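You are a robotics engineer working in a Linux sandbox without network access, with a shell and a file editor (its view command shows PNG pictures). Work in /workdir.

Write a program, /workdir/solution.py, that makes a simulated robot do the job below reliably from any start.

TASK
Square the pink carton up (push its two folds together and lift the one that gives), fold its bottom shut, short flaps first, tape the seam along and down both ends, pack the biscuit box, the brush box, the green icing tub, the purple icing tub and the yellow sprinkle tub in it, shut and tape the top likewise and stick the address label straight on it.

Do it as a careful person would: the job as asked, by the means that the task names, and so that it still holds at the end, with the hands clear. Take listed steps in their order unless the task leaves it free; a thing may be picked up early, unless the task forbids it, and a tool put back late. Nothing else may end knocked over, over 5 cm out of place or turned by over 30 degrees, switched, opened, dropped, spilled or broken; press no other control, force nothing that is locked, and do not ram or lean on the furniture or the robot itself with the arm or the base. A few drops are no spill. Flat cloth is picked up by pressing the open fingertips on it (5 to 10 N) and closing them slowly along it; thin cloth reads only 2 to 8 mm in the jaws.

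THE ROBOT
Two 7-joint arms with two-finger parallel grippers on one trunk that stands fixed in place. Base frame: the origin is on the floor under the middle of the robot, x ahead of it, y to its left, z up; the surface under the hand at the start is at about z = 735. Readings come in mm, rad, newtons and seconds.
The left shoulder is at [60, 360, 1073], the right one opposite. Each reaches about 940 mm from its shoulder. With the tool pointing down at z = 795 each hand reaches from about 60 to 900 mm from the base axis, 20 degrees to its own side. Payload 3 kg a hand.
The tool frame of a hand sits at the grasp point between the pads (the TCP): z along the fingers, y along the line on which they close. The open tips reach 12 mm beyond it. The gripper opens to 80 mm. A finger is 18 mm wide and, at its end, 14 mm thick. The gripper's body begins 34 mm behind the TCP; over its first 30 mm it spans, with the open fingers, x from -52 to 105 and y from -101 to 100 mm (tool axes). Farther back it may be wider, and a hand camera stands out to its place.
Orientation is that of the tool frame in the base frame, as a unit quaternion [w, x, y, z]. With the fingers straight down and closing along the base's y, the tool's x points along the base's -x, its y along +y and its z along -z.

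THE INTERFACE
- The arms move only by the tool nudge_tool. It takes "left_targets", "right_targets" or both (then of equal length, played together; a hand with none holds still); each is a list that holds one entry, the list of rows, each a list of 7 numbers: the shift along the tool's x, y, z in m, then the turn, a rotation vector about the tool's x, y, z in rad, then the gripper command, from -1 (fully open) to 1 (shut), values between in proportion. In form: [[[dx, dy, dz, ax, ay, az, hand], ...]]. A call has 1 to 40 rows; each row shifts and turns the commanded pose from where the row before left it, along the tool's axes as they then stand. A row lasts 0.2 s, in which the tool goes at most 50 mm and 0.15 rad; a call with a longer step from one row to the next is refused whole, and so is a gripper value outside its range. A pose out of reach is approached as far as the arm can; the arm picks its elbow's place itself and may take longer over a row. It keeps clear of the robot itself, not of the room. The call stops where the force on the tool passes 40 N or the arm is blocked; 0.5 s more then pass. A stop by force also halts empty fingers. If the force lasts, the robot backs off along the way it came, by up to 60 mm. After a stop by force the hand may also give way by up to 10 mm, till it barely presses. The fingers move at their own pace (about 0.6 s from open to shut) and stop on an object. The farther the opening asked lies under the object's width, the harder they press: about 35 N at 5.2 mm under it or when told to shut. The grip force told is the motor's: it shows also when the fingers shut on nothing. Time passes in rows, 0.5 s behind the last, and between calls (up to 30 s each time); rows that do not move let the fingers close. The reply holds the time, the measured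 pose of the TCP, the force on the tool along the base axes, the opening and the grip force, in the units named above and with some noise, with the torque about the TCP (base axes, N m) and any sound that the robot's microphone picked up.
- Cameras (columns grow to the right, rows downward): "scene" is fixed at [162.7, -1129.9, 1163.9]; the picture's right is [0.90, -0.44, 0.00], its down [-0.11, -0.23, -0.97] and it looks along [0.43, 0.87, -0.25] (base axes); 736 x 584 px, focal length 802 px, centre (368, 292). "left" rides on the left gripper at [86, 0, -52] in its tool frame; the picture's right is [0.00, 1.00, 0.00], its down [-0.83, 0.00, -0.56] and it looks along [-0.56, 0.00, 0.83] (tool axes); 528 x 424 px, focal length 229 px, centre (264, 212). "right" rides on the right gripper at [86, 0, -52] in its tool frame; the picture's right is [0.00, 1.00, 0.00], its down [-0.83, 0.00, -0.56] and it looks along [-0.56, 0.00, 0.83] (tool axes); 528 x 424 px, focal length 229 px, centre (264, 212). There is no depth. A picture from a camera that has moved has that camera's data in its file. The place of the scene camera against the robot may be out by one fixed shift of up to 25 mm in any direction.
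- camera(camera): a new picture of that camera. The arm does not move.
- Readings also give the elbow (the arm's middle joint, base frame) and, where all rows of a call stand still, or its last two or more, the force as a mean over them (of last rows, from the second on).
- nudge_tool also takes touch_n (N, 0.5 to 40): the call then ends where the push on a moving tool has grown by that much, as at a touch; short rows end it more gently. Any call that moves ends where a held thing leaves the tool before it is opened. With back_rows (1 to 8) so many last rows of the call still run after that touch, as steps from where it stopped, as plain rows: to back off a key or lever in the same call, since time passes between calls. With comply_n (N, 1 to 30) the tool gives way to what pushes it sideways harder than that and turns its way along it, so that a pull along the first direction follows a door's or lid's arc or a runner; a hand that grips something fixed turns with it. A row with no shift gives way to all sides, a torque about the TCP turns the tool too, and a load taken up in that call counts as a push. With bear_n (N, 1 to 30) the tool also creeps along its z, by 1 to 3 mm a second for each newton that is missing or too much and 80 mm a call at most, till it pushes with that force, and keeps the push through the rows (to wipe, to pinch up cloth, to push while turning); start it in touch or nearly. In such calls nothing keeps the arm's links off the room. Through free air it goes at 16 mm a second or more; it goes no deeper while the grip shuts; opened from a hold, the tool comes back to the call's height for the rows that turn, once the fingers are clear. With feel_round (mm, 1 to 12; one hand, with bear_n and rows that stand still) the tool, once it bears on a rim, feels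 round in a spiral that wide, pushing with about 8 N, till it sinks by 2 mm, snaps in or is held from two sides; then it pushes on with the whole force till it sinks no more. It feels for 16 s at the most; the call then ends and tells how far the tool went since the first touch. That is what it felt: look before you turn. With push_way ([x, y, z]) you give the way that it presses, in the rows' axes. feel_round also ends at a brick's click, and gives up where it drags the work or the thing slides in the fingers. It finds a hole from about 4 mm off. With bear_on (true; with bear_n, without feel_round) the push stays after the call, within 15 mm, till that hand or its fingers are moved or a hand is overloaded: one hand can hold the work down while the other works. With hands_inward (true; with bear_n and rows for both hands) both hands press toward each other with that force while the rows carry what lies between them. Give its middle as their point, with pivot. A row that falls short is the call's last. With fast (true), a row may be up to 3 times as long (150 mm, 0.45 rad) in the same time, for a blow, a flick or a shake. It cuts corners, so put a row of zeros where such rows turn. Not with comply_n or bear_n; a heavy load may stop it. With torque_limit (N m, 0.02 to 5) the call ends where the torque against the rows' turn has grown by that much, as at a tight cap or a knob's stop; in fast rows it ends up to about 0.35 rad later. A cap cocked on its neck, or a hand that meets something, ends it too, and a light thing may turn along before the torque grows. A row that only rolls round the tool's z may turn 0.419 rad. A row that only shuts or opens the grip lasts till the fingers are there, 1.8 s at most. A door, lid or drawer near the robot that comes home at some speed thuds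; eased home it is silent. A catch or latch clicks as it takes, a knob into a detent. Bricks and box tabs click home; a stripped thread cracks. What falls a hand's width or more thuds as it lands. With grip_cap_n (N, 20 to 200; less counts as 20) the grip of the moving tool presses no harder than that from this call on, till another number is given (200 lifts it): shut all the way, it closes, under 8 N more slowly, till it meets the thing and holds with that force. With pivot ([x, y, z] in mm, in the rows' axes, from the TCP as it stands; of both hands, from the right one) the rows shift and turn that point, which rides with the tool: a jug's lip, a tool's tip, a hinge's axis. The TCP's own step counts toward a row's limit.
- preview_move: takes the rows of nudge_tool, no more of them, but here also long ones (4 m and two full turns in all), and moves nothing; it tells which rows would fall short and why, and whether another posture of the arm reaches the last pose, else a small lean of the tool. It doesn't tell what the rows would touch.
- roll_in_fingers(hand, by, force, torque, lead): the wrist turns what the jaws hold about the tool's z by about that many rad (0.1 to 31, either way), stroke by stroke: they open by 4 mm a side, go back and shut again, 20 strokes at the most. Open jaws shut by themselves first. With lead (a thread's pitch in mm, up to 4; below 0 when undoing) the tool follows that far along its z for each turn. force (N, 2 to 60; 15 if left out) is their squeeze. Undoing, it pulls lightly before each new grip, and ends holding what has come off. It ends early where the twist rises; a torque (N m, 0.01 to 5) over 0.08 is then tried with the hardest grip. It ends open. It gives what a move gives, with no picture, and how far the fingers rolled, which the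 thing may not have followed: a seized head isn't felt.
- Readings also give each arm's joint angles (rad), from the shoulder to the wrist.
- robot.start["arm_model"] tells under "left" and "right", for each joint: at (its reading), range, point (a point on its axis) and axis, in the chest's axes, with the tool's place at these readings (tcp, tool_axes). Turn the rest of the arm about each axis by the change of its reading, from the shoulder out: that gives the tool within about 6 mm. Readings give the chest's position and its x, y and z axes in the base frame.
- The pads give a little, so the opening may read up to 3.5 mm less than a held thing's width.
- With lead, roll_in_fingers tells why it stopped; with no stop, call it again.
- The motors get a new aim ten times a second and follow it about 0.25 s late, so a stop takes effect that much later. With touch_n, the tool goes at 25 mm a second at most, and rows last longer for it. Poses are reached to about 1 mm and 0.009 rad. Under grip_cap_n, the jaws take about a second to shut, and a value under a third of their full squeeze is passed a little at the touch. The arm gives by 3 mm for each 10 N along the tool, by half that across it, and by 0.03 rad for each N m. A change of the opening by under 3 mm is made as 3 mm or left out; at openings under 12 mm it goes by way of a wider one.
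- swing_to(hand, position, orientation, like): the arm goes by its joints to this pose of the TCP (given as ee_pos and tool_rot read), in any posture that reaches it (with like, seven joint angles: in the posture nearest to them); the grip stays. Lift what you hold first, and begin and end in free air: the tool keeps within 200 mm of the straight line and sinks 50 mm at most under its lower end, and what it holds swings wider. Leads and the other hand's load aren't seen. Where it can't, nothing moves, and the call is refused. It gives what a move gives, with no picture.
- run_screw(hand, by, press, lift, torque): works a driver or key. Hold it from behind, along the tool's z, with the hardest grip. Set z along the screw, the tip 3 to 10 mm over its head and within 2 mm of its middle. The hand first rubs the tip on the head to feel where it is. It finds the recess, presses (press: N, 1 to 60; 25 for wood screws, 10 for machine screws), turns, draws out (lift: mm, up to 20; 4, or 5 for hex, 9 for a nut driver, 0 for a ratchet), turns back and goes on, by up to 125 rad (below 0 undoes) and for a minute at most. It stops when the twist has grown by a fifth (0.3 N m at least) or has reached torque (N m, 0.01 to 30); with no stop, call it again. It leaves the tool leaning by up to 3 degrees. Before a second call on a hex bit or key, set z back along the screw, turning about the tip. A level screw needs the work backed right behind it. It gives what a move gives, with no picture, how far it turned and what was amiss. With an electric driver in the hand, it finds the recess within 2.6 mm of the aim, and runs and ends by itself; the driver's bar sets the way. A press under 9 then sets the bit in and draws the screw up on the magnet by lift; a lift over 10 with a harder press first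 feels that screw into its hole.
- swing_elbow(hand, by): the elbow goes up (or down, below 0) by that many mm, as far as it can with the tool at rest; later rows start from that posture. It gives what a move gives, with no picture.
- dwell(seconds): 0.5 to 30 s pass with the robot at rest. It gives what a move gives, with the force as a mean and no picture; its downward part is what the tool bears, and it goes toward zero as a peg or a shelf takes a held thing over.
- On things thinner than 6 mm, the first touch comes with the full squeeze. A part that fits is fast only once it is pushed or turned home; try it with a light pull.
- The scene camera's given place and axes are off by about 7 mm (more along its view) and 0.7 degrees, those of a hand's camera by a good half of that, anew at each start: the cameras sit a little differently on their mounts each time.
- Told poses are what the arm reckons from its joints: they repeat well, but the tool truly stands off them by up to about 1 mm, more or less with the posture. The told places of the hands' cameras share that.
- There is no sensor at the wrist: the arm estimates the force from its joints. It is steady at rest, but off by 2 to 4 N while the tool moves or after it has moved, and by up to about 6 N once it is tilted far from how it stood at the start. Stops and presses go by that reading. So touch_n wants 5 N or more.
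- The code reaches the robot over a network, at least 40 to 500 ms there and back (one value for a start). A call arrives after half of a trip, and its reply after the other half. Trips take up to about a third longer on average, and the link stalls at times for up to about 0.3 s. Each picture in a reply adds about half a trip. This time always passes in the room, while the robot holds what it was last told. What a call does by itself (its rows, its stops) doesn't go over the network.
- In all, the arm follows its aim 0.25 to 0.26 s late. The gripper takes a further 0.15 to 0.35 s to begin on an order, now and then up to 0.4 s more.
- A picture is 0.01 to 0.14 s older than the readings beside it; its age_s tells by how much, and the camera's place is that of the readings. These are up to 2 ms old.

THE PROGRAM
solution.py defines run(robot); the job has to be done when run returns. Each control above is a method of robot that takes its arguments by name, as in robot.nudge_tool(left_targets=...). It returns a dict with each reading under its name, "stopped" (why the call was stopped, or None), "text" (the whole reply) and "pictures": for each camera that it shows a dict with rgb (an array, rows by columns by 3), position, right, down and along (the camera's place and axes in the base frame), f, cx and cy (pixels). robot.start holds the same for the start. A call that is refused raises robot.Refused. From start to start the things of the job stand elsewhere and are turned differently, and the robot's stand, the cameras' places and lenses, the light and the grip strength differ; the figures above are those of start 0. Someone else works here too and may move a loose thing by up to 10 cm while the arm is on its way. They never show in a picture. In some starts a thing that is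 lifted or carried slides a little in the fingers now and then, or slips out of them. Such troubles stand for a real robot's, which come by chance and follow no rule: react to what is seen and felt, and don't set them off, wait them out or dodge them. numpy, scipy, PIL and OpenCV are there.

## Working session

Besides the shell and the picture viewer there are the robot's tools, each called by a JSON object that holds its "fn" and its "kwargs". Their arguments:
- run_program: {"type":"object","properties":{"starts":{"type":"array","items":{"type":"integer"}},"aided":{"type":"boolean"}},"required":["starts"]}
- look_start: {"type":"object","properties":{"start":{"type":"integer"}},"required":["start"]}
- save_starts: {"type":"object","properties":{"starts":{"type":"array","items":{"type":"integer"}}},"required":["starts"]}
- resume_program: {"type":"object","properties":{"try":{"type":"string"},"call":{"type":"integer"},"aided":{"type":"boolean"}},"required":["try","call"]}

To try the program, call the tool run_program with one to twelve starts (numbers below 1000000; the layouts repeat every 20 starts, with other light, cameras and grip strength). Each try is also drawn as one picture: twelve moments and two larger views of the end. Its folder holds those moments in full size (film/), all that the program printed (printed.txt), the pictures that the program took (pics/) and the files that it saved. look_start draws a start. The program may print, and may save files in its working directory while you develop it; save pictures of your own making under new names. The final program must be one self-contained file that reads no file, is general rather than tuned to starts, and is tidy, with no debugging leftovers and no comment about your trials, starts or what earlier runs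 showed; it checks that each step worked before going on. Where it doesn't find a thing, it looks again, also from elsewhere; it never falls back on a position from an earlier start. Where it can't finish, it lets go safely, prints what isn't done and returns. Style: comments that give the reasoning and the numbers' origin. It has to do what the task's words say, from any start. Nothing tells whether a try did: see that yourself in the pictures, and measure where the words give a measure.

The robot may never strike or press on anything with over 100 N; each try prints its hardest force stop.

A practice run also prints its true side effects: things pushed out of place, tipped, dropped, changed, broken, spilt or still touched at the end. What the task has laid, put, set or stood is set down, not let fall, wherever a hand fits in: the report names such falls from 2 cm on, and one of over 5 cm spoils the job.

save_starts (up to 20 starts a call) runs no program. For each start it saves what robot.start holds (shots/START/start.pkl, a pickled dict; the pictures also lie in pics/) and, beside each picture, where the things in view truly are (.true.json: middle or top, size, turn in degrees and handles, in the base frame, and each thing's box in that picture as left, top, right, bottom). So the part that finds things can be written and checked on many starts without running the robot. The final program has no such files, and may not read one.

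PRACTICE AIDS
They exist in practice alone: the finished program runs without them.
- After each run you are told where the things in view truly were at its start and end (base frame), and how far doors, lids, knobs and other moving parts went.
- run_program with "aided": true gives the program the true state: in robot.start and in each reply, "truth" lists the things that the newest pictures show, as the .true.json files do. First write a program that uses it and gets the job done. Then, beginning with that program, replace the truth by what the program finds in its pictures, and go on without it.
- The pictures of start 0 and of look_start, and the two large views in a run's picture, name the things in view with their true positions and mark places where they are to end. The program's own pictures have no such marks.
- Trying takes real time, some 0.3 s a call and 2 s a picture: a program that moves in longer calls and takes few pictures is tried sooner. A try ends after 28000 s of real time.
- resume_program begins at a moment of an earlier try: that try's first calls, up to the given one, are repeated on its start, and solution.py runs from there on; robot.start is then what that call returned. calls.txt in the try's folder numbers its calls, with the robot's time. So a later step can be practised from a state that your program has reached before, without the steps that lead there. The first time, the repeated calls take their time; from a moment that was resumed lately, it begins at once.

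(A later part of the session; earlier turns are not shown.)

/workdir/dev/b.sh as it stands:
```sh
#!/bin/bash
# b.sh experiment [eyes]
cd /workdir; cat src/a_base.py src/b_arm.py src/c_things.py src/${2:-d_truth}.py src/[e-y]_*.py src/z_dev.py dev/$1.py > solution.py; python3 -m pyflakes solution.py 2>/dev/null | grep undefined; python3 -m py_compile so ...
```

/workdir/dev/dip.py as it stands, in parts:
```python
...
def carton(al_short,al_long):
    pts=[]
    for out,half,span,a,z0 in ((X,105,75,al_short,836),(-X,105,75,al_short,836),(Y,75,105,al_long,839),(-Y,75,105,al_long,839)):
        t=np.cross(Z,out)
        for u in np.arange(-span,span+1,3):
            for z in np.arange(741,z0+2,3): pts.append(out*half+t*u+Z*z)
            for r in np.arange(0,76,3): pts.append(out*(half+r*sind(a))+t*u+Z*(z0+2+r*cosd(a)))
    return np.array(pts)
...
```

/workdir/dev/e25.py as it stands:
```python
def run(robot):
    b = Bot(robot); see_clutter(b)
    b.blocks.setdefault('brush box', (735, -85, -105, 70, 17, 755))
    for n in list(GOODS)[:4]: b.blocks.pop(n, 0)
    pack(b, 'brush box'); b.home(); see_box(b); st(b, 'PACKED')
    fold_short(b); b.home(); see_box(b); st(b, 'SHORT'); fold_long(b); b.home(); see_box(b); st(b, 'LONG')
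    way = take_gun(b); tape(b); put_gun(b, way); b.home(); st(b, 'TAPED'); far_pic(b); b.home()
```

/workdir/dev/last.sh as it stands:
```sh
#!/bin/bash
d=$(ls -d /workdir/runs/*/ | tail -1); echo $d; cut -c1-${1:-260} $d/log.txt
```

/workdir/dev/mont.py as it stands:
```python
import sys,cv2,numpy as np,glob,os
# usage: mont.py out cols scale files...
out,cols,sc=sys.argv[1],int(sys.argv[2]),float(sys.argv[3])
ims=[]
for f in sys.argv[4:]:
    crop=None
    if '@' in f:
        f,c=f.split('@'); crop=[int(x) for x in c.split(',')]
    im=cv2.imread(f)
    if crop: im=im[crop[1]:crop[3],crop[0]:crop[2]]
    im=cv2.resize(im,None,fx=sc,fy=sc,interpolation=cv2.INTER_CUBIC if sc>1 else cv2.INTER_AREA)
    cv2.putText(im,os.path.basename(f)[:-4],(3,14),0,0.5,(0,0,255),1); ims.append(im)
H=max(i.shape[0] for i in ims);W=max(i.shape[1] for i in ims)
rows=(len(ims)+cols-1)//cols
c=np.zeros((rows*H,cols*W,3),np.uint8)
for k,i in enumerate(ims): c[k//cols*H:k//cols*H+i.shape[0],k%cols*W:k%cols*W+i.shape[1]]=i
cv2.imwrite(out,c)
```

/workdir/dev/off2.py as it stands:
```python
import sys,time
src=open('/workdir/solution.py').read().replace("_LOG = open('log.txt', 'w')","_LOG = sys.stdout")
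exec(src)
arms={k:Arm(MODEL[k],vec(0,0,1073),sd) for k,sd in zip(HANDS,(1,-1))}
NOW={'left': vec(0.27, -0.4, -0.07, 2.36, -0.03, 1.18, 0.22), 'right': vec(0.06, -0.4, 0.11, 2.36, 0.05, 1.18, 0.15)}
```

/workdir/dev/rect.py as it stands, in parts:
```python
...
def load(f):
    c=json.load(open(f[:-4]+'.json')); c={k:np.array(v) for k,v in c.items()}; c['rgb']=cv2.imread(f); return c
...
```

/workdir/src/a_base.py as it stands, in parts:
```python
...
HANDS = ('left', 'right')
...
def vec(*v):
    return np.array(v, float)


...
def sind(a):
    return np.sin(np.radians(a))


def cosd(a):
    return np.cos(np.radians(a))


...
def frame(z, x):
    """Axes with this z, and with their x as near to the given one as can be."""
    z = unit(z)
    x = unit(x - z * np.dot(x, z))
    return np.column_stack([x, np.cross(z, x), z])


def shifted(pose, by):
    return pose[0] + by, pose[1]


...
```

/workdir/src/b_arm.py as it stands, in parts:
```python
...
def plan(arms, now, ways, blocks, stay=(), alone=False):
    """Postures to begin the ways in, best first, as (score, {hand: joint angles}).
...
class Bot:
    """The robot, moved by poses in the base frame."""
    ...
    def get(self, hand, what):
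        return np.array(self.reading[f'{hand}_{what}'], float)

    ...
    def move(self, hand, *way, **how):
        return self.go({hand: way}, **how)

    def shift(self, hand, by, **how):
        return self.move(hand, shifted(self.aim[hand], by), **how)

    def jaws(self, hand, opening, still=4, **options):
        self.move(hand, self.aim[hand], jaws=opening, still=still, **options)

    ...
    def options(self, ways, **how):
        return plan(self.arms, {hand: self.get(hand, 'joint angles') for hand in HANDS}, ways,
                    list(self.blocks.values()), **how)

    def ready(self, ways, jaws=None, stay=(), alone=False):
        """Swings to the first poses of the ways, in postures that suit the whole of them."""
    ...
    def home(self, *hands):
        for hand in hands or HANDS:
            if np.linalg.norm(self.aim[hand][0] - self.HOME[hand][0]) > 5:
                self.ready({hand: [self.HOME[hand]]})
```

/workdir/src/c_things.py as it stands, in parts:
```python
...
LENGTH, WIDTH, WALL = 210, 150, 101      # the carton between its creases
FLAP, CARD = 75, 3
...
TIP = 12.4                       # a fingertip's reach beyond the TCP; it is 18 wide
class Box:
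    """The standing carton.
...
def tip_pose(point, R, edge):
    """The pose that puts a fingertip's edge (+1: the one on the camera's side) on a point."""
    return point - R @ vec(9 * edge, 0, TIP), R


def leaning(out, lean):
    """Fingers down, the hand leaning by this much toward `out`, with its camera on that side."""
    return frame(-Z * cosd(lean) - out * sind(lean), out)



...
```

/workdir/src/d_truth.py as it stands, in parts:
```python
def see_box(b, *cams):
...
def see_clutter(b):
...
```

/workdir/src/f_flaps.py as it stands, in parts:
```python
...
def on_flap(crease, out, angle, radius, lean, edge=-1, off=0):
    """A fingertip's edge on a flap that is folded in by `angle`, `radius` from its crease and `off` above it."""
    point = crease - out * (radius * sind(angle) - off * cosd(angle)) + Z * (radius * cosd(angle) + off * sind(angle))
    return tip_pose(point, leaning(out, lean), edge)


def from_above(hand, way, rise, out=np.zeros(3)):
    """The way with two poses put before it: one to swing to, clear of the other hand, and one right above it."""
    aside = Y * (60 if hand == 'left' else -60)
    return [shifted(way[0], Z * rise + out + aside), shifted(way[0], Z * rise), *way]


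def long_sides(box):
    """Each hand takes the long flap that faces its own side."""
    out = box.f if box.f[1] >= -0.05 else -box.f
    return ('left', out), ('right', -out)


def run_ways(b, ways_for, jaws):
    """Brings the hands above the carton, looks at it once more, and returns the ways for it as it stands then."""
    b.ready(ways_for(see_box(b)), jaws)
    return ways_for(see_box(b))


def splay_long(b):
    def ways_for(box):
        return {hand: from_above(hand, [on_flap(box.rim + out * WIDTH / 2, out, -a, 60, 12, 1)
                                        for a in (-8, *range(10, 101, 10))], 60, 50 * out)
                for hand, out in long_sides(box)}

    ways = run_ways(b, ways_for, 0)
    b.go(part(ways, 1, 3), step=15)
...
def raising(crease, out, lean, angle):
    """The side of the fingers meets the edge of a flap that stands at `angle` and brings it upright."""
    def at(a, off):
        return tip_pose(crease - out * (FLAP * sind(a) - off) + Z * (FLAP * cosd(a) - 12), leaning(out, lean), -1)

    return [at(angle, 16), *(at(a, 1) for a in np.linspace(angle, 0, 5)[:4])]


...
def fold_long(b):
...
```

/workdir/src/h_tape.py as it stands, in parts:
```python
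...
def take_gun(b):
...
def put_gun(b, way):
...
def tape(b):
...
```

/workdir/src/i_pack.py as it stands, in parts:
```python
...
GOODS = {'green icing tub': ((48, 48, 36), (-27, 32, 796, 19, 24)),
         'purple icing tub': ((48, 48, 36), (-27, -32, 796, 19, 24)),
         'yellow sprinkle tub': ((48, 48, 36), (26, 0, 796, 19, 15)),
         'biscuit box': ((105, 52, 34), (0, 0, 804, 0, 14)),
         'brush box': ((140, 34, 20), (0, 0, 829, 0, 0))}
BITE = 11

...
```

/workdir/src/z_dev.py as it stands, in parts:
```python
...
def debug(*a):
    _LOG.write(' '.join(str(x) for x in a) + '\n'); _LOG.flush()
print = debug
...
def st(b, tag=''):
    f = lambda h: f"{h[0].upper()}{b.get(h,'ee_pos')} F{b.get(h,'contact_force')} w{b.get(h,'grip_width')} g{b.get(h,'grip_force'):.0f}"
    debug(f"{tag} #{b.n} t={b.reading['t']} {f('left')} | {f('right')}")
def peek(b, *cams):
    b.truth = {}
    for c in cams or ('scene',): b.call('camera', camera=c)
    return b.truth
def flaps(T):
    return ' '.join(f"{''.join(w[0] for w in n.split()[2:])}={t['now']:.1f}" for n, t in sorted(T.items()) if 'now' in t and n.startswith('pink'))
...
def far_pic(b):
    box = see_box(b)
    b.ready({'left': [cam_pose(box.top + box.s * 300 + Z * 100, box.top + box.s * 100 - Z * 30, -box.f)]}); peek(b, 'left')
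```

{"fn": "resume_program", "kwargs": {"try": "runs/054_start4", "call": 297, "aided": true}}

```text
start 4: the program crashed; ended at 663 s after 46 calls; force stops 0; side effects: parcel back top is still touched; parcel front top is still touched; yellow sprinkle tub was let fall 3 cm into its place; picture: runs/055_start4/film.png
truly, at the start (base frame, mm): pink carton middle [505.0, 48.0, 737.0], turned -88.0 degrees; biscuit box middle [765.0, 119.0, 752.0], turned -30.0 degrees; pink carton inside top [460.0, 46.0, 813.0], turned -88.0 degrees; brush box middle [735.0, -85.0, 745.0], turned -105.0 degrees; green icing tub middle [747.0, -213.0, 753.0], turned -69.0 degrees; purple icing tub middle [537.0, 416.0, 753.0], turned -84.0 degrees; yellow sprinkle tub middle [409.0, 281.0, 753.0], turned -60.0 degrees; address label middle [744.0, 262.0, 810.0], turned -62.0 degrees; pink carton back top flap middle [600.0, -98.0, 746.0], turned to 0.0 degrees (shut 90.0, open 0.0); pink carton right top flap middle [597.0, -128.0, 739.0], turned to -0.0 degrees (shut 90.0, open 0.0); pink carton back wall middle [511.0, -102.0, 746.0], turned to 178.0 degrees (shut 90.0, open 0.0); pink carton right wall middle [513.0, -132.0, 739.0], turned to 2.0 degrees (shut 90.0, open 0.0); pink carton back bottom flap middle [423.0, -106.0, 746.0], turned to 0.0 degrees (shut 90.0, open 0.0); pink carton right bottom flap middle [428.0, -136.0, 739.0], turned to -0.0 degrees (shut 90.0, open 0.0); pink carton front top flap middle [594.0, 52.0, 737.0], turned to 0.0 degrees (shut 90.0, open 0.0); red tape gun middle [541.0, -348.0, 764.0], turned 9.0 degrees
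truly, at the end (base frame, mm): pink carton middle [564.0, -41.0, 787.0], turned -92.0 degrees; biscuit box middle [487.0, -40.0, 795.0], turned -2.0 degrees; brush box middle [487.0, -41.0, 822.0], turned -2.0 degrees; green icing tub middle [516.0, -64.0, 759.0], turned 19.0 degrees; purple icing tub middle [459.0, -65.0, 759.0], turned -57.0 degrees; yellow sprinkle tub middle [489.0, -6.0, 760.0], turned -92.0 degrees; pink carton back top flap middle [407.0, -41.0, 876.0], turned to -5.8 degrees (shut 90.0, open 0.0); pink carton front top flap middle [568.0, -41.0, 876.0], turned to -5.3 degrees (shut 90.0, open 0.0); pink carton back wall middle [410.0, -41.0, 787.0], turned to 92.3 degrees (shut 90.0, open 0.0); pink carton left top flap middle [491.0, 28.0, 839.0], turned to 82.2 degrees (shut 90.0, open 0.0); pink carton right top flap middle [483.0, -109.0, 834.0], turned to 90.9 degrees (shut 90.0, open 0.0); pink carton front bottom flap middle [526.0, -39.0, 737.0], turned to 90.0 degrees (shut 90.0, open 0.0); pink carton back bottom flap middle [449.0, -42.0, 737.0], turned to 90.0 degrees (shut 90.0, open 0.0); pink carton right wall middle [483.0, -148.0, 787.0], turned to 87.7 degrees (shut 90.0, open 0.0); pink carton left wall middle [491.0, 66.0, 787.0], turned to 87.7 degrees (shut 90.0, open 0.0); pink carton right bottom flap middle [483.0, -109.0, 740.0], turned to 89.7 degrees (shut 90.0, open 0.0)
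truly, parts that move: pink carton back top flap turns from 90 (shut) to 0 (open) degrees: 0 at the start, -99.6 to 1.1 on the way, -5.8 at the end; pink carton right top flap turns from 90 (shut) to 0 (open) degrees: -0 at the start, -99.7 to 151 on the way, 90.9 at the end; pink carton back wall turns from 90 (shut) to 0 (open) degrees: 178 at the start, 92.3 to 178 on the way, 92.3 at the end; pink carton right wall turns from 90 (shut) to 0 (open) degrees: 2 at the start, 2 to 87.7 on the way, 87.7 at the end; pink carton back bottom flap turns from 90 (shut) to 0 (open) degrees: 0 at the start, 0 to 90.3 on the way, 90 at the end; pink carton right bottom flap turns from 90 (shut) to 0 (open) degrees: -0 at the start, -0 to 91.7 on the way, 89.7 at the end; pink carton front top flap turns from 90 (shut) to 0 (open) degrees: 0 at the start, -98.5 to 0.2 on the way, -5.3 at the end; pink carton left wall turns from 90 (shut) to 0 (open) degrees: 87.5 at the start, 87.5 to 87.7 on the way, 87.7 at the end
Traceback (most recent call last):
  File "solution.py", line 815, in run
    fold_short(b); b.home(); see_box(b); st(b, 'SHORT'); fold_long(b); b.home(); see_box(b); st(b, 'LONG')
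                                                         ~~~~~~~~~^^^
  File "solution.py", line 486, in fold_long
    b.go(part(ways, 3), step=5)
    ~~~~^^^^^^^^^^^^^^^^^^^^^^^
  File "solution.py", line 277, in go
    raise Trouble(reply['stopped'] or 'a pose was out of reach')
<run_path>.Trouble: stopped in row 15 (left hand): the arm was blocked (hand on something outside); the commanded pose is now the measured one
```

```bash
cd /workdir; dev/last.sh 330 | tail -35
```

```text
/workdir/runs/055_start4/
{'biscuit box': (485.0, -44.0, -1.0, 52.5, 26.0, 812.0), 'brush box': (735.0, -85.0, -105.0, 70.0, 17.0, 755.0), 'green icing tub': (514.0, -68.0, 20.0, 24.0, 24.0, 781.0), 'purple icing tub': (458.0, -70.0, -56.0, 24.0, 24.0, 782.0), 'yellow sprinkle tub': (487.0, -11.0, -90.0, 24.0, 24.0, 779.0), 'feeder': (np.float64(756.3612
box [485.5 -44.7 839. ] 89.0 tilt 90 z 787.0 bbf=90.0 btf=-50.3 bw=92.3 fbf=90.1 ftf=-49.7 ltf=-57.1 lw=87.7 rtf=-56.4 rw=87.7
brush box (735.0, -85.0, -105.0) (np.float64(0.5428313224711075), 'right', np.float64(-105.0), 1, np.float64(0.40269137540115935), np.float64(7.284939674133227)) (np.float64(0.5428313224711075), 'right', np.float64(-105.0), -1, np.float64(0.38788396843537765), np.float64(7.284939674133227)) (np.float64(0.40590014684075054), 'rig
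ready left 0.10 [-0.04, -0.12, -0.07, 1.88, -0.01, 1.39, -0.11]
ready right 0.40 [0.41, 0.63, -0.03, 1.31, 0.02, 1.2, -0.93]
grip #13 t=586.1 L[ 579.9  420.1 1199.8] F[-1.1  1.2  0.6] w60.5 g0 | R[734.6 -84.2 750.5] F[ 1.1 -0.2  2.6] w33.0 g24
box [485.5 -44.7 839. ] 89.0 tilt 90 z 787.0 fbf=90.1 ftf=-49.7 lbf=89.7 ltf=-57.1 lw=87.7 rbf=89.7 rtf=-56.4 rw=87.7
over #16 t=592.8 L[ 579.8  420.  1199.8] F[-0.7  2.4 -0.4] w60.5 g0 | R[485.2 -44.9 854.4] F[-0.2 -1.   2.2] w33.0 g24
{'name': 'brush box', 'centre': [485.0, -45.0, 849.0], 'size': [140.0, 34.0, 20.0], 'yaw': -1.0, 'tilt': 0, 'foot_top_z': [838.0, 859.0]}
in #18 t=595.1 L[ 580.   420.1 1199.8] F[ 0.2  1.3 -0.6] w60.5 g0 | R[485.4 -45.4 829.4] F[ 0.7 -1.6  1.1] w33.0 g24
{'name': 'brush box', 'centre': [485.0, -45.0, 824.0], 'size': [140.0, 34.0, 20.0], 'yaw': -1.0, 'tilt': 0, 'foot_top_z': [814.0, 834.0]}
  lies at -0.3336462460416294 -0.5137880805841336 822.0 1 -1.0
ready left 0.71 [0.05, -0.42, 0.08, 2.32, 0.04, 1.24, 0.11]
ready right 0.71 [-0.01, -0.42, 0.13, 2.32, 0.06, 1.24, 0.09]
box [485.5 -44.7 839. ] 89.0 tilt 90 z 787.0 btf=-50.3 bw=92.3 ftf=-49.7 ltf=-57.1 lw=87.7 rbf=89.7 rtf=-56.4 rw=87.7
PACKED #26 t=607.4 L[ 480.2  299.7 1140. ] F[-1.2 -0.7 -1.3] w60.5 g0 | R[ 479.8 -300.2 1140. ] F[ 2.1 -0.9  1.8] w42.0 g0
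box [485.5 -44.7 839. ] 89.0 tilt 90 z 787.0 btf=-50.3 bw=92.3 ftf=-49.7 ltf=-57.1 lw=87.7 rbf=89.7 rtf=-56.4 rw=87.7
ready left 0.32 [-0.28, -0.08, 0.59, 2.56, 0.42, 0.63, -1.63]
ready right 0.32 [0.13, -0.14, -0.03, 2.63, 0.34, 0.65, -1.73]
box [485.5 -44.7 839. ] 89.0 tilt 90 z 787.0 btf=-50.3 bw=92.3 ftf=-49.7 lbf=89.7 ltf=-57.1 lw=87.7 rbf=89.7 rtf=-56.4 rw=87.7
ready left 0.71 [0.03, -0.42, 0.1, 2.32, 0.04, 1.24, 0.1]
ready right 0.71 [-0.02, -0.42, 0.14, 2.32, 0.06, 1.24, 0.09]
box [486.5 -41.3 839. ] 88.0 tilt 90 z 787.0 btf=-50.3 bw=92.3 ftf=-49.7 ltf=82.2 lw=87.7 rbf=89.7 rtf=90.9 rw=87.7
SHORT #39 t=647.7 L[ 479.7  299.8 1139.8] F[-0.5  0.1  0.1] w50.4 g0 | R[ 479.8 -300.3 1140. ] F[ 0.8 -2.   1.8] w50.1 g0
box [486.5 -41.3 839. ] 88.0 tilt 90 z 787.0 btf=-50.3 bw=92.3 ftf=-49.7 ltf=82.2 lw=87.7 rbf=89.7 rtf=90.9 rw=87.7
ready left -0.18 [-0.4, 1.02, 1.38, 1.55, -1.01, 1.42, -2.12]
ready right -0.18 [0.92, -0.43, -0.15, 2.7, -0.08, 0.87, 0.87]
box [486.5 -41.3 839. ] 88.0 tilt 90 z 787.0 bbf=90.0 btf=-50.3 bw=92.3 fbf=90.0 ftf=-49.7 ltf=82.2 lw=87.7 rbf=89.7 rtf=90.9 rw=87.7
   >> stopped in row 15 (left hand): the arm was blocked (hand on something outside); the commanded pose is now the measured one
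```

View /workdir/runs/055_start4/film.png

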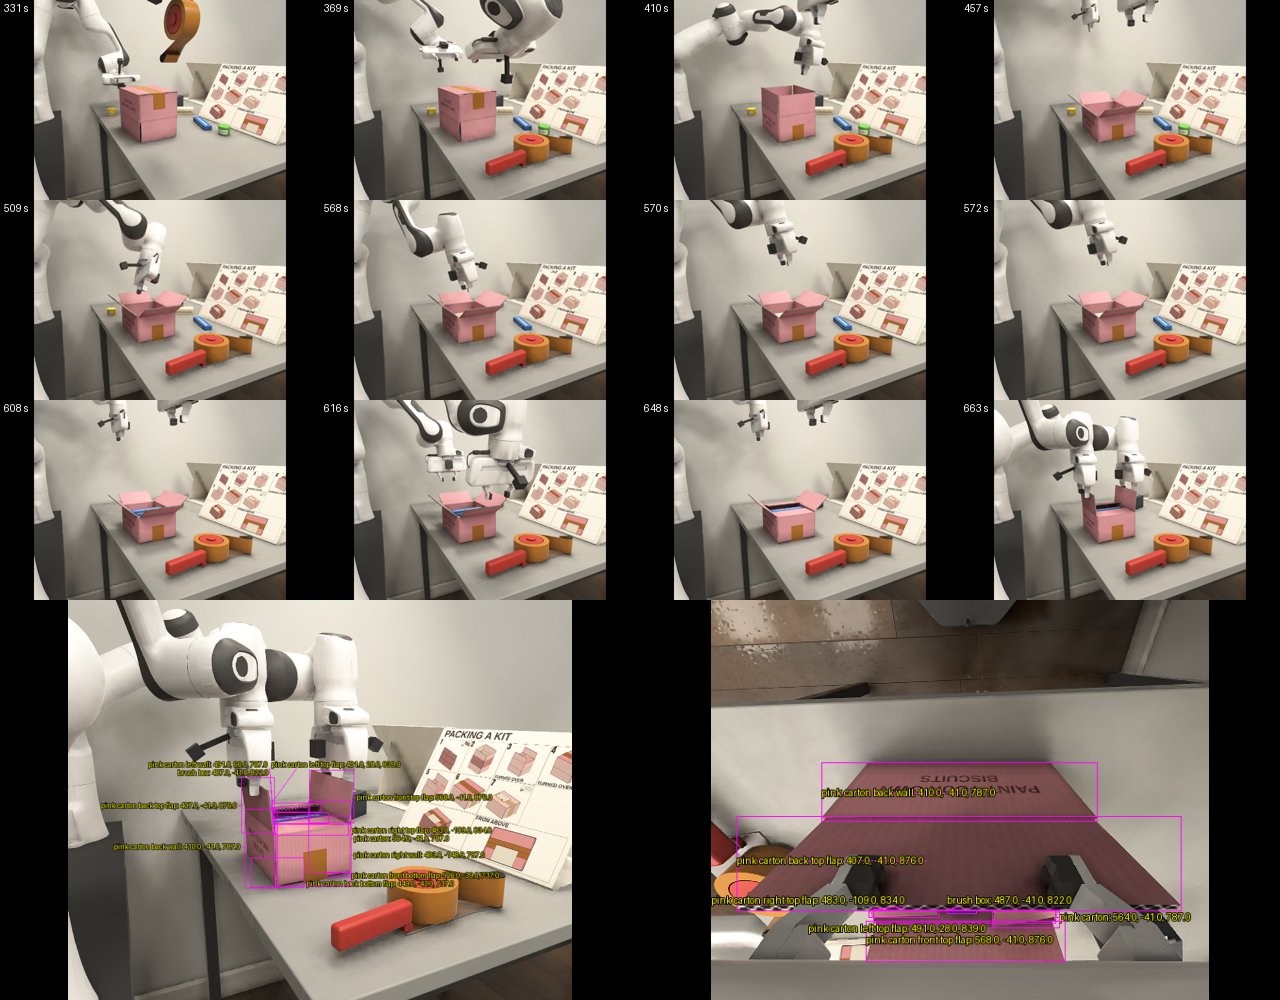

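```bash
cd /workdir; grep -n "ready\|^box" runs/050_start4/log.txt | cut -c1-150 | head -30; cat > dev/t1.py <<'E'
exec(open('/workdir/dev/off2.py').read())
def fl(box, stag, twist=0):
    ways={}
    for hand, out in long_sides(box):
        crease, R = box.rim + out * WIDTH / 2 + box.s*stag*(1 if hand=='left' else -1), leaning(out, 0)
        way = [tip_pose(crease + 70 * out + 40 * Z, R, -1)]
        way += [tip_pose(crease - out * (FLAP * sind(a) - 3) + Z * (FLAP * cosd(a) - 12 - (a + 45) / 8), R, -1) for a in (-45, -30, -15, 0)]
        way += [on_flap(crease, out, a, r, lean, -1, 2) for a, r, lean in ((10, 56, 2), (20, 54, 5), (35, 50, 9), (50, 46, 13), (65, 42, 16), (74, 40, 16))]
        ways[hand] = from_above(hand, way + [on_flap(crease, out, 92, 25, 18, 1, 2)], 110)
    return ways
for x in (450,490,540,590):
  for up in (False,True):
    for yaw in (88,92):
      box=Box(x,-40,yaw,up); r=[]
      for stag in (0,25,50):
        t=time.time(); o=plan(arms,NOW,fl(box,stag),[]); r.append(round(float(o[0][0]),2))
      print(x,up,yaw,r,np.round(o[0][1]['left'],2),np.round(o[0][1]['right'],2),round(time.time()-t,2))
E
python3 dev/t1.py
```

```text
2:box [454.1 -10.2 911.5] 75.0 tilt 90 z 861.0 bbf=0.0 bw=89.5 fbf=0.0 lbf=0.0 lw=90.5 rbf=-0.0 rw=90.5
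3:ready left 0.53 [-0.02, -0.4, 0.46, 2.49, 0.21, 1.02, 0.04]
4:ready right 0.53 [0.03, -0.31, 0.33, 2.44, 0.12, 1.01, 0.54]
5:box [454.1 -10.2 911.5] 75.0 tilt 90 z 861.0 bbf=0.0 bw=89.5 fbf=0.0 lbf=0.0 lw=90.5 rbf=-0.0 rtf=-0.0 rw=90.5
8:box [453.   -9.4 911.5] 75.0 tilt 90 z 861.0 bbf=0.0 bw=89.7 fbf=0.0 lbf=0.6 ltf=0.0 lw=90.3 rbf=0.1 rw=90.3
10:box [488.5 -40.3 911.5] 90.0 tilt 90 z 861.0 bbf=0.0 bw=90.2 fbf=0.0 lbf=0.7 ltf=0.0 lw=89.8 rbf=0.0 rw=89.8
11:box [488.5 -38.2 911.5] 91.0 tilt 90 z 861.0 bbf=0.0 bw=90.4 fbf=0.0 lbf=0.8 ltf=0.0 lw=89.6 rbf=0.1 rw=89.6
12:box [488.5 -38.2 911.5] 91.0 tilt 90 z 861.0 bbf=0.0 bw=90.4 fbf=0.0 lbf=0.8 ltf=0.0 lw=89.6 rbf=0.1 rw=89.6
13:ready left 0.15 [-0.43, 1.04, 1.5, 1.5, -0.86, 1.64, -2.07]
14:ready right 0.15 [0.68, -0.47, 0.04, 2.66, -0.16, 0.79, 0.81]
15:box [488.5 -38.2 911.5] 91.0 tilt 90 z 861.0 bbf=0.0 bw=90.4 fbf=0.0 ftf=-0.1 lbf=0.8 lw=89.6 rbf=0.1 rw=89.6
16:box [487.5 -38.9 911.5] 92.0 tilt 90 z 861.0 bbf=-45.4 btf=0.7 bw=92.0 fbf=-45.0 lbf=0.8 lw=88.0 rbf=0.1 rw=88.0
17:ready left 0.36 [-0.25, -0.3, 0.63, 2.41, 0.46, 0.94, -1.44]
18:ready right 0.36 [0.29, -0.28, -0.06, 2.45, 0.23, 0.94, -1.51]
19:box [487.5 -38.9 911.5] 92.0 tilt 90 z 861.0 bbf=-45.4 bw=92.0 fbf=-45.0 lbf=0.8 ltf=0.0 lw=88.0 rbf=0.1 rw=88.0
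20:box [485.5 -40.  911.5] 93.0 tilt 90 z 861.0 bbf=-45.3 bw=92.3 fbf=-45.0 lbf=91.6 ltf=0.0 lw=87.7 rbf=91.9 rw=87.7
21:ready left -0.12 [-0.43, 0.95, 1.46, 1.5, -0.94, 1.52, -2.08]
22:ready right -0.12 [0.94, -0.56, -0.18, 2.6, -0.11, 1.1, 0.79]
23:box [485.5 -40.  911.5] 93.0 tilt 90 z 861.0 bbf=-45.3 bw=92.3 fbf=-45.0 ftf=0.8 lbf=91.6 lw=87.7 rbf=91.9 rw=87.7
24:ready left 0.71 [0.07, -0.42, 0.06, 2.33, 0.03, 1.24, 0.12]
25:ready right 0.71 [0.24, -0.42, -0.09, 2.33, -0.04, 1.24, 0.18]
26:ready right 0.23 [-0.12, -0.38, 0.11, 2.77, 0.3, 0.37, -0.43]
28:box [484.5 -38.4 911.5] 93.0 tilt 90 z 861.0 bbf=46.8 fbf=49.0 lbf=91.6 lw=87.4 rbf=91.8 rtf=-0.0 rw=87.4
29:ready left 0.10 [-0.02, -0.12, -0.09, 1.88, -0.01, 1.39, -0.11]
31:ready right 0.28 [0.05, -0.71, 0.04, 2.68, -1.33, 0.02, -1.78]
32:ready left 0.32 [0.57, -0.13, 0.04, 2.17, 0.17, 1.0, -0.99]
35:box [483.5 -38.3 911.5] 93.0 tilt 90 z 861.0 bbf=90.3 bw=92.5 fbf=90.4 lbf=91.6 ltf=0.0 lw=87.5 rbf=91.8
61:box [483.5 -38.4 911.5] 93.0 tilt 90 z 861.0 bbf=90.3 bw=92.6 fbf=90.4 lbf=91.6 ltf=0.0 lw=87.4 rbf=91.8
62:ready left 0.10 [-0.11, -0.12, -0.0, 1.88, -0.0, 1.39, -0.11]
66:box [484.5 -38.4 911.5] 93.0 tilt 90 z 861.0 bbf=53.2 bw=92.6 fbf=84.7 lbf=91.6 ltf=0.0 lw=87.4 rbf=91.7
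450 False 88 [-0.14, 0.21, 0.24] [-0.5  0.5  1.2  1.8 -0.5  1.2 -2.4] [ 1.  -0.8 -0.2  2.7 -0.2  1.2  0.9] 0.11
450 False 92 [-0.23, 0.05, 0.22] [-0.5  0.4  1.1  1.8 -0.3  1.2 -2.4] [ 0.7 -0.8 -0.   2.8 -0.   1.2  0.7] 0.11
450 True 88 [-0.19, 0.17, 0.23] [-0.3  0.4  0.8  1.9 -0.4  1.  -2.5] [-1.1  1.5  2.   2.8 -1.1  1.7  1.7] 0.11
450 True 92 [-0.12, 0.21, 0.16] [ 0.1  0.3  0.5  1.9 -0.1  1.  -2.5] [ 0.7 -0.7 -0.   2.9 -0.   0.9  0.7] 0.11
490 False 88 [-0.22, 0.02, 0.32] [-0.5  0.7  1.2  1.6 -0.7  1.4 -2.3] [ 0.7 -0.6 -0.   2.7 -0.   1.1  0.7] 0.11
490 False 92 [-0.15, 0.23, 0.31] [-0.4  0.5  1.   1.6 -0.5  1.3 -2.4] [ 0.5 -0.7  0.1  2.7  0.1  1.1  0.6] 0.11
490 True 88 [-0.19, 0.1, 0.25] [-0.3  0.6  0.9  1.7 -0.5  1.1 -2.4] [ 0.4 -0.5  0.2  2.8  0.2  0.9  0.6] 0.11
490 True 92 [-0.11, 0.17, 0.24] [-0.1  0.5  0.7  1.8 -0.3  1.1 -2.5] [ 0.4 -0.6  0.2  2.8  0.1  0.9  0.5] 0.11
540 False 88 [-0.32, 0.04, 0.36] [-0.3  0.8  1.2  1.3 -0.8  1.5 -2.4] [ 0.3 -0.5  0.2  2.5  0.1  1.1  0.5] 0.11
540 False 92 [-0.25, 0.12, 0.36] [-0.3  0.7  1.   1.4 -0.6  1.4 -2.4] [ 0.4 -0.5  0.2  2.6  0.1  1.1  0.4] 0.1
540 True 88 [-0.35, 0.01, 0.35] [-0.3  0.8  1.   1.4 -0.7  1.3 -2.4] [ 0.4 -0.4  0.2  2.7  0.1  0.9  0.5] 0.11
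540 True 92 [-0.28, 0.08, 0.3] [-0.2  0.7  0.8  1.5 -0.5  1.2 -2.4] [ 0.4 -0.4  0.2  2.7  0.1  0.9  0.5] 0.11
590 False 88 [-0.51, -0.11, 0.34] [-0.2  1.1  1.3  1.  -1.   1.6 -2.4] [ 0.2 -0.4  0.3  2.4  0.1  1.1  0.5] 0.1
590 False 92 [-8.25, -0.0, 0.3] [-0.1  0.9  1.   1.1 -0.7  1.5 -2.4] [ 0.2 -0.4  0.3  2.4  0.1  1.1  0.4] 0.12
590 True 88 [-0.4, -0.1, 0.32] [-0.2  1.   1.1  1.1 -0.9  1.4 -2.4] [ 0.3 -0.3  0.2  2.5  0.1  0.8  0.5] 0.1
590 True 92 [-0.35, -0.03, 0.35] [-0.2  0.9  1.   1.2 -0.8  1.4 -2.4] [ 0.3 -0.3  0.1  2.5  0.1  0.8  0.4] 0.1
```

```bash
cd /workdir; python3 - <<'E'
import json,glob,subprocess
fs=[]
for i in range(20):
    for cam in ('scene','left'):
        for t in json.load(open(f'shots/{i}/pics/000_{cam}.true.json'))['things']:
            if t['name']=='address label' and 'box' in t:
                print(i,cam,t['centre'],t['yaw'],t['box'],t.get('handles'))
                l,tp,r,bt=t['box']; cx,cy=(l+r)//2,(tp+bt)//2+10
                if i in (0,1,2,3,5,7): fs.append(f'shots/{i}/pics/000_{cam}.png@{max(cx-80,0)},{max(cy-60,0)},{cx+80},{cy+60}')
subprocess.run(['python3','dev/mont.py','v/m.png','4','2.2']+fs)
E
```

```text
0 scene [811.0, 202.0, 810.0] -84.0 [316, 254, 387, 269] None
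0 left [811.0, 202.0, 810.0] -84.0 [216, 242, 268, 290] None
1 scene [575.0, 345.0, 810.0] -108.0 [180, 273, 254, 285] None
1 left [575.0, 345.0, 810.0] -108.0 [162, 132, 239, 230] None
2 scene [630.0, 345.0, 810.0] -90.0 [326, 281, 373, 289] None
2 left [630.0, 345.0, 810.0] -90.0 [170, 228, 230, 282] None
3 scene [728.0, 268.0, 810.0] -99.0 [219, 272, 294, 287] None
3 left [728.0, 268.0, 810.0] -99.0 [224, 254, 266, 294] None
4 scene [744.0, 262.0, 810.0] -62.0 [360, 275, 421, 288] None
4 left [744.0, 262.0, 810.0] -62.0 [219, 228, 284, 280] None
5 scene [642.0, 274.0, 810.0] -82.0 [268, 252, 332, 273] None
5 left [642.0, 274.0, 810.0] -82.0 [196, 162, 273, 245] None
6 scene [560.0, 237.0, 810.0] -67.0 [353, 195, 436, 222] None
6 left [560.0, 237.0, 810.0] -67.0 [190, 45, 281, 157] None
7 scene [636.0, 270.0, 810.0] -117.0 [318, 234, 391, 249] None
7 left [636.0, 270.0, 810.0] -117.0 [209, 229, 291, 296] None
8 scene [726.0, 233.0, 810.0] -98.0 [348, 254, 418, 271] None
8 left [726.0, 233.0, 810.0] -98.0 [214, 235, 270, 292] None
9 scene [590.0, 284.0, 810.0] -53.0 [223, 261, 293, 278] None
9 left [590.0, 284.0, 810.0] -53.0 [160, 56, 274, 178] None
10 scene [662.0, 273.0, 810.0] -82.0 [252, 241, 326, 263] None
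10 left [662.0, 273.0, 810.0] -82.0 [219, 198, 273, 253] None
11 scene [695.0, 291.0, 810.0] -97.0 [286, 253, 345, 263] None
11 left [695.0, 291.0, 810.0] -97.0 [249, 246, 298, 291] None
12 scene [770.0, 215.0, 810.0] -86.0 [324, 285, 393, 299] None
12 left [770.0, 215.0, 810.0] -86.0 [205, 279, 262, 325] None
13 scene [711.0, 234.0, 810.0] -64.0 [349, 232, 415, 257] None
13 left [711.0, 234.0, 810.0] -64.0 [170, 218, 244, 277] None
14 scene [530.0, 245.0, 810.0] -90.0 [312, 261, 378, 277] None
14 left [530.0, 245.0, 810.0] -90.0 [236, 116, 298, 196] None
15 scene [619.0, 203.0, 810.0] -93.0 [258, 285, 331, 309] None
15 left [619.0, 203.0, 810.0] -93.0 [194, 216, 257, 281] None
16 scene [665.0, 294.0, 810.0] -102.0 [330, 238, 399, 258] None
16 left [665.0, 294.0, 810.0] -102.0 [233, 225, 286, 277] None
17 scene [748.0, 240.0, 810.0] -72.0 [275, 283, 339, 295] None
17 left [748.0, 240.0, 810.0] -72.0 [153, 223, 236, 289] None
18 scene [551.0, 240.0, 810.0] -113.0 [273, 223, 354, 244] None
18 left [551.0, 240.0, 810.0] -113.0 [208, 81, 295, 187] None
19 scene [601.0, 339.0, 810.0] -76.0 [219, 236, 292, 261] None
19 left [601.0, 339.0, 810.0] -76.0 [265, 211, 336, 284] None
```

View /workdir/v/m.png

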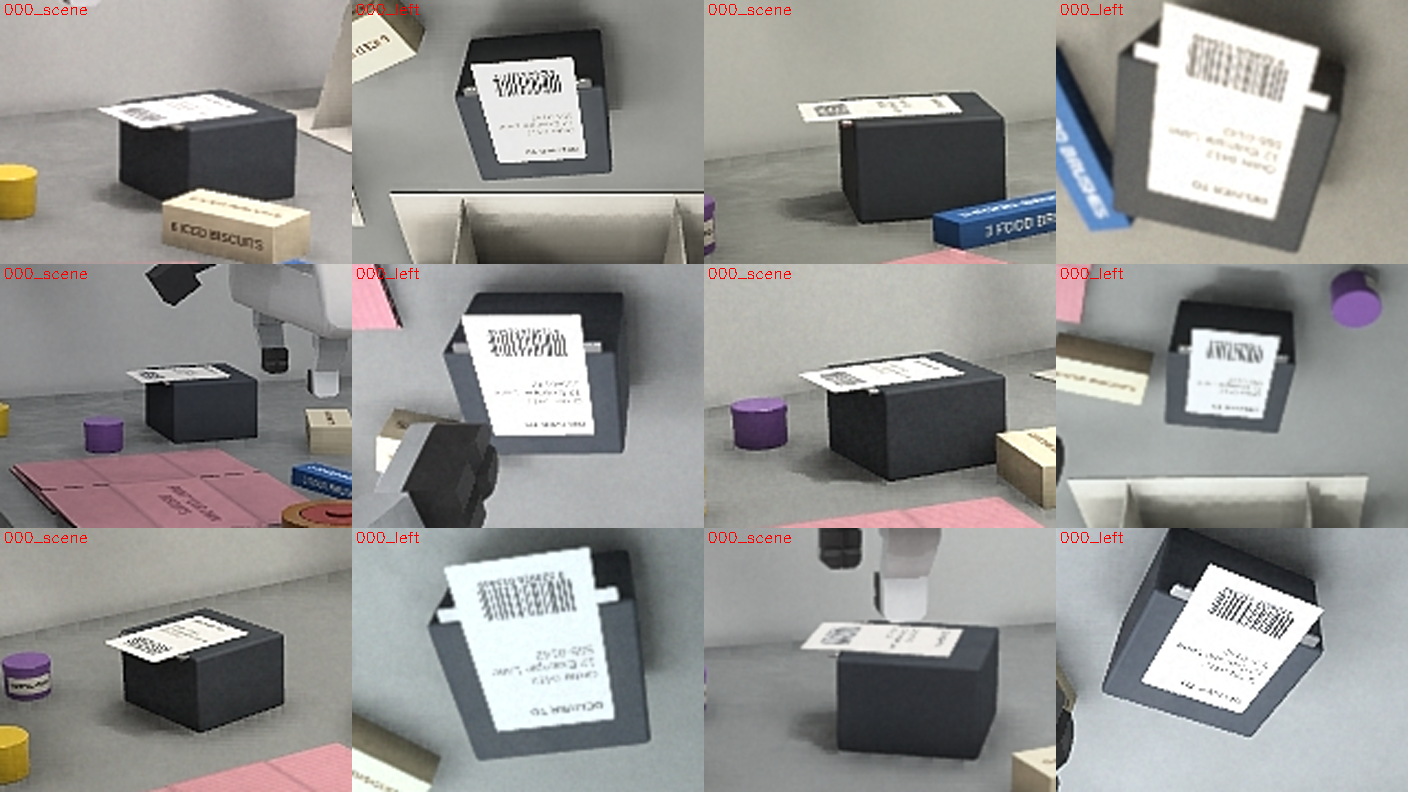

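```bash
cd /workdir; python3 - <<'E'
p='src/f_flaps.py'; s=open(p).read()
s=s.replace('''    """Each hand takes the long flap that faces its own side."""
    out = box.f if box.f[1] >= -0.05 else -box.f
    return ('left', out), ('right', -out)''','''    """Hand, crease and way out for the long flaps.

    Each hand stands 38 mm to its own side, so that the arms pass each other. Its open fingers (47 mm to
    either side) still straddle the middle, so the two pushes do not spin the carton.
    """
    return [(hand, box.rim + side * (WIDTH / 2 * box.f + 38 * box.s), side * box.f) for hand, side in zip(HANDS, (1, -1))]''')
s=s.replace('''on_flap(box.rim + out * WIDTH / 2, out, -a, 60, 12, 1)''','''on_flap(crease, out, -a, 60, 12, 1)''')
s=s.replace('''                for hand, out in long_sides(box)}

    ways = run_ways(b, ways_for, 0)''','''                for hand, crease, out in long_sides(box)}

    ways = run_ways(b, ways_for, 80)''')
s=s.replace('''        for hand, out in long_sides(box):
            crease, R = box.rim + out * WIDTH / 2, leaning(out, 0)
            way = [tip_pose(crease + 70 * out + 40 * Z, R, -1)]
            way += [tip_pose(crease - out * (FLAP * sind(a) - 3) + Z * (FLAP * cosd(a) - 12 - (a + 45) / 8), R, -1)
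                    for a in (-45, -30, -15, 0)]
''','''        for hand, crease, out in long_sides(box):
            way = raising(crease, out, 0, -52)
''')
open(p,'w').write(s)
p='src/i_pack.py'; s=open(p).read()
s=s.replace("BITE = 11","BITE = 4").replace("796, 19","795, 19").replace("(0, 0, 804, 0, 14)","(0, 0, 810, 0, 14)")
open(p,'w').write(s)
E
cat > dev/e26.py <<'E'
def lab_pose(tip, d, pitch, side):
    z = d * cosd(pitch) - Z * sind(pitch); R = frame(z, side * np.cross(Z, d))
    return tip - z * TIP, R
def run(robot):
    b = Bot(robot); see_clutter(b)
    for n in GOODS: b.blocks.pop(n, 0)
    fold_long(b); b.home(); see_box(b); st(b, 'LONG')
    way = take_gun(b); tape(b); put_gun(b, way); b.home(); st(b, 'TAPED'); far_pic(b); b.home(); st(b, 'HOME')
    t = peek(b)['address label']; debug(t); d = vec(-sind(t['yaw']), cosd(t['yaw']), 0); tip = vec(*t['centre']) - d * 39
    ws = {side: [shifted(lab_pose(tip, d, 35, side), -d * a + Z * z) for a, z in ((60, 200), (50, 35), (0, 0), (0, 150))] for side in (1, -1)}
    sc = {k: b.options({'left': w})[0][0] for k, w in ws.items()}; debug(sc)
    w = ws[max(sc, key=sc.get)]
    b.ready({'left': w}, 40); b.move('left', w[1]); b.move('left', w[2], step=6, still=2); st(b); debug(peek(b, 'scene', 'left').get('address label'))
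    b.jaws('left', 0); st(b); debug(peek(b, 'scene', 'left').get('address label'))
    for i in range(6):
        b.shift('left', (10 * Z - 10 * d) * (1 + i // 2), step=4, still=2); st(b); debug(peek(b, 'scene', 'left').get('address label'))
E
dev/b.sh e26; grep -n "^33[4-8] " runs/055_start4/calls.txt
```

```text
334:334 645.0 s swing_to
335:335 647.7 s swing_to
336:336 647.9 s camera
337:337 648.1 s camera
338:338 649.6 s nudge_tool
```

{"fn": "resume_program", "kwargs": {"try": "runs/055_start4", "call": 336, "aided": true}}

```text
start 4: the program crashed; ended at 666 s after 10 calls; force stops 1, the hardest at 43 N; side effects: parcel back top is still touched; parcel front top is still touched; yellow sprinkle tub was let fall 3 cm into its place; picture: runs/056_start4/film.png
truly, at the start (base frame, mm): pink carton middle [505.0, 48.0, 737.0], turned -88.0 degrees; biscuit box middle [765.0, 119.0, 752.0], turned -30.0 degrees; pink carton inside top [460.0, 46.0, 813.0], turned -88.0 degrees; brush box middle [735.0, -85.0, 745.0], turned -105.0 degrees; green icing tub middle [747.0, -213.0, 753.0], turned -69.0 degrees; purple icing tub middle [537.0, 416.0, 753.0], turned -84.0 degrees; yellow sprinkle tub middle [409.0, 281.0, 753.0], turned -60.0 degrees; address label middle [744.0, 262.0, 810.0], turned -62.0 degrees; pink carton back top flap middle [600.0, -98.0, 746.0], turned to 0.0 degrees (shut 90.0, open 0.0); pink carton right top flap middle [597.0, -128.0, 739.0], turned to -0.0 degrees (shut 90.0, open 0.0); pink carton back wall middle [511.0, -102.0, 746.0], turned to 178.0 degrees (shut 90.0, open 0.0); pink carton right wall middle [513.0, -132.0, 739.0], turned to 2.0 degrees (shut 90.0, open 0.0); pink carton back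 bottom flap middle [423.0, -106.0, 746.0], turned to 0.0 degrees (shut 90.0, open 0.0); pink carton right bottom flap middle [428.0, -136.0, 739.0], turned to -0.0 degrees (shut 90.0, open 0.0); pink carton front top flap middle [594.0, 52.0, 737.0], turned to 0.0 degrees (shut 90.0, open 0.0); red tape gun middle [541.0, -348.0, 764.0], turned 9.0 degrees
truly, at the end (base frame, mm): pink carton middle [546.0, -37.0, 787.0], turned -90.0 degrees; brush box middle [470.0, -40.0, 822.0], turned 0.0 degrees; address label middle [744.0, 262.0, 810.0], turned -62.0 degrees; pink carton front top flap middle [545.0, -37.0, 876.0], turned to 2.8 degrees (shut 90.0, open 0.0); pink carton back top flap middle [418.0, -43.0, 866.0], turned to 41.9 degrees (shut 90.0, open 0.0); pink carton right top flap middle [468.0, -108.0, 834.0], turned to 90.8 degrees (shut 90.0, open 0.0); pink carton left top flap middle [471.0, 29.0, 838.0], turned to 83.6 degrees (shut 90.0, open 0.0); pink carton back wall middle [393.0, -42.0, 787.0], turned to 92.4 degrees (shut 90.0, open 0.0); pink carton right wall middle [469.0, -147.0, 787.0], turned to 87.6 degrees (shut 90.0, open 0.0); pink carton left wall middle [470.0, 67.0, 787.0], turned to 87.6 degrees (shut 90.0, open 0.0); pink carton back bottom flap middle [431.0, -43.0, 737.0], turned to 90.0 degrees (shut 90.0, open 0.0); pink carton front bottom flap middle [508.0, -37.0, 737.0], turned to 90.0 degrees (shut 90.0, open 0.0); pink carton right bottom flap middle [468.0, -108.0, 740.0], turned to 89.7 degrees (shut 90.0, open 0.0); red tape gun middle [547.0, -348.0, 764.0], turned 9.0 degrees; label feeder middle [767.0, 274.0, 772.0], turned -62.0 degrees; carton leaflet middle [914.0, -165.0, 868.0], turned -87.0 degrees
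truly, parts that move: pink carton back top flap turns from 90 (shut) to 0 (open) degrees: 0 at the start, -50.3 to 41.9 on the way, 41.9 at the end; pink carton right top flap turns from 90 (shut) to 0 (open) degrees: -0 at the start, -56.4 to 151 on the way, 90.8 at the end; pink carton back wall turns from 90 (shut) to 0 (open) degrees: 178 at the start, 92.3 to 178 on the way, 92.4 at the end; pink carton right wall turns from 90 (shut) to 0 (open) degrees: 2 at the start, 2 to 87.7 on the way, 87.6 at the end; pink carton back bottom flap turns from 90 (shut) to 0 (open) degrees: 0 at the start, 0 to 90 on the way, 90 at the end; pink carton right bottom flap turns from 90 (shut) to 0 (open) degrees: -0 at the start, -0 to 89.7 on the way, 89.7 at the end; pink carton front top flap turns from 90 (shut) to 0 (open) degrees: 0 at the start, -49.7 to 2.8 on the way, 2.8 at the end; pink carton left top flap turns from 90 (shut) to 0 (open) degrees: -57.1 at the start, -57.1 to 136.8 on the way, 83.6 at the end
Traceback (most recent call last):
  File "solution.py", line 816, in run
    fold_long(b); b.home(); see_box(b); st(b, 'LONG')
    ~~~~~~~~~^^^
  File "solution.py", line 486, in fold_long
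    b.go(part(ways, 3), step=5)
    ~~~~^^^^^^^^^^^^^^^^^^^^^^^
  File "solution.py", line 277, in go
    raise Trouble(reply['stopped'] or 'a pose was out of reach')
<run_path>.Trouble: stopped in row 29 (right hand): the force on the tool passed its limit at 43 N (the readings are from after the stop); the commanded pose is now the measured one
```

```bash
cd /workdir; dev/last.sh 330 | tail -35; ls runs/056_start4/film; python3 dev/mont.py v/m.png 2 1 $(ls runs/056_start4/film/* | tail -4)
```

```text
/workdir/runs/056_start4/
{'biscuit box': (486.0, -40.0, -2.0, 52.5, 26.0, 812.0), 'brush box': (486.0, -41.0, -2.0, 70.0, 17.0, 832.0), 'green icing tub': (514.0, -64.0, 18.0, 24.0, 24.0, 781.0), 'purple icing tub': (458.0, -66.0, -57.0, 24.0, 24.0, 782.0), 'yellow sprinkle tub': (488.0, -6.0, -92.0, 24.0, 24.0, 778.0), 'red tape gun': (547.0, -348.0, 9
box [486.5 -41.3 839. ] 88.0 tilt 90 z 787.0 btf=-50.3 bw=92.3 ftf=-49.7 ltf=82.2 lw=87.7 rbf=89.7 rtf=90.9 rw=87.7
ready left 0.24 [-0.45, 0.85, 1.24, 1.64, -0.84, 1.28, -2.22]
ready right 0.24 [0.57, -0.52, 0.14, 2.79, 0.09, 0.87, 0.67]
box [486.5 -41.3 839. ] 88.0 tilt 90 z 787.0 bbf=90.0 btf=-50.3 bw=92.3 fbf=90.0 ftf=-49.7 lbf=89.7 ltf=82.2 lw=87.7 rbf=89.7 rtf=90.9 rw=87.7
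   >> stopped in row 29 (right hand): the force on the tool passed its limit at 43 N (the readings are from after the stop); the commanded pose is now the measured one
00_570s.png
01_600s.png
02_600s.png
03_638s.png
04_648s.png
05_648s.png
06_648s.png
07_648s.png
08_649s.png
09_656s.png
10_656s.png
11_666s.png
```

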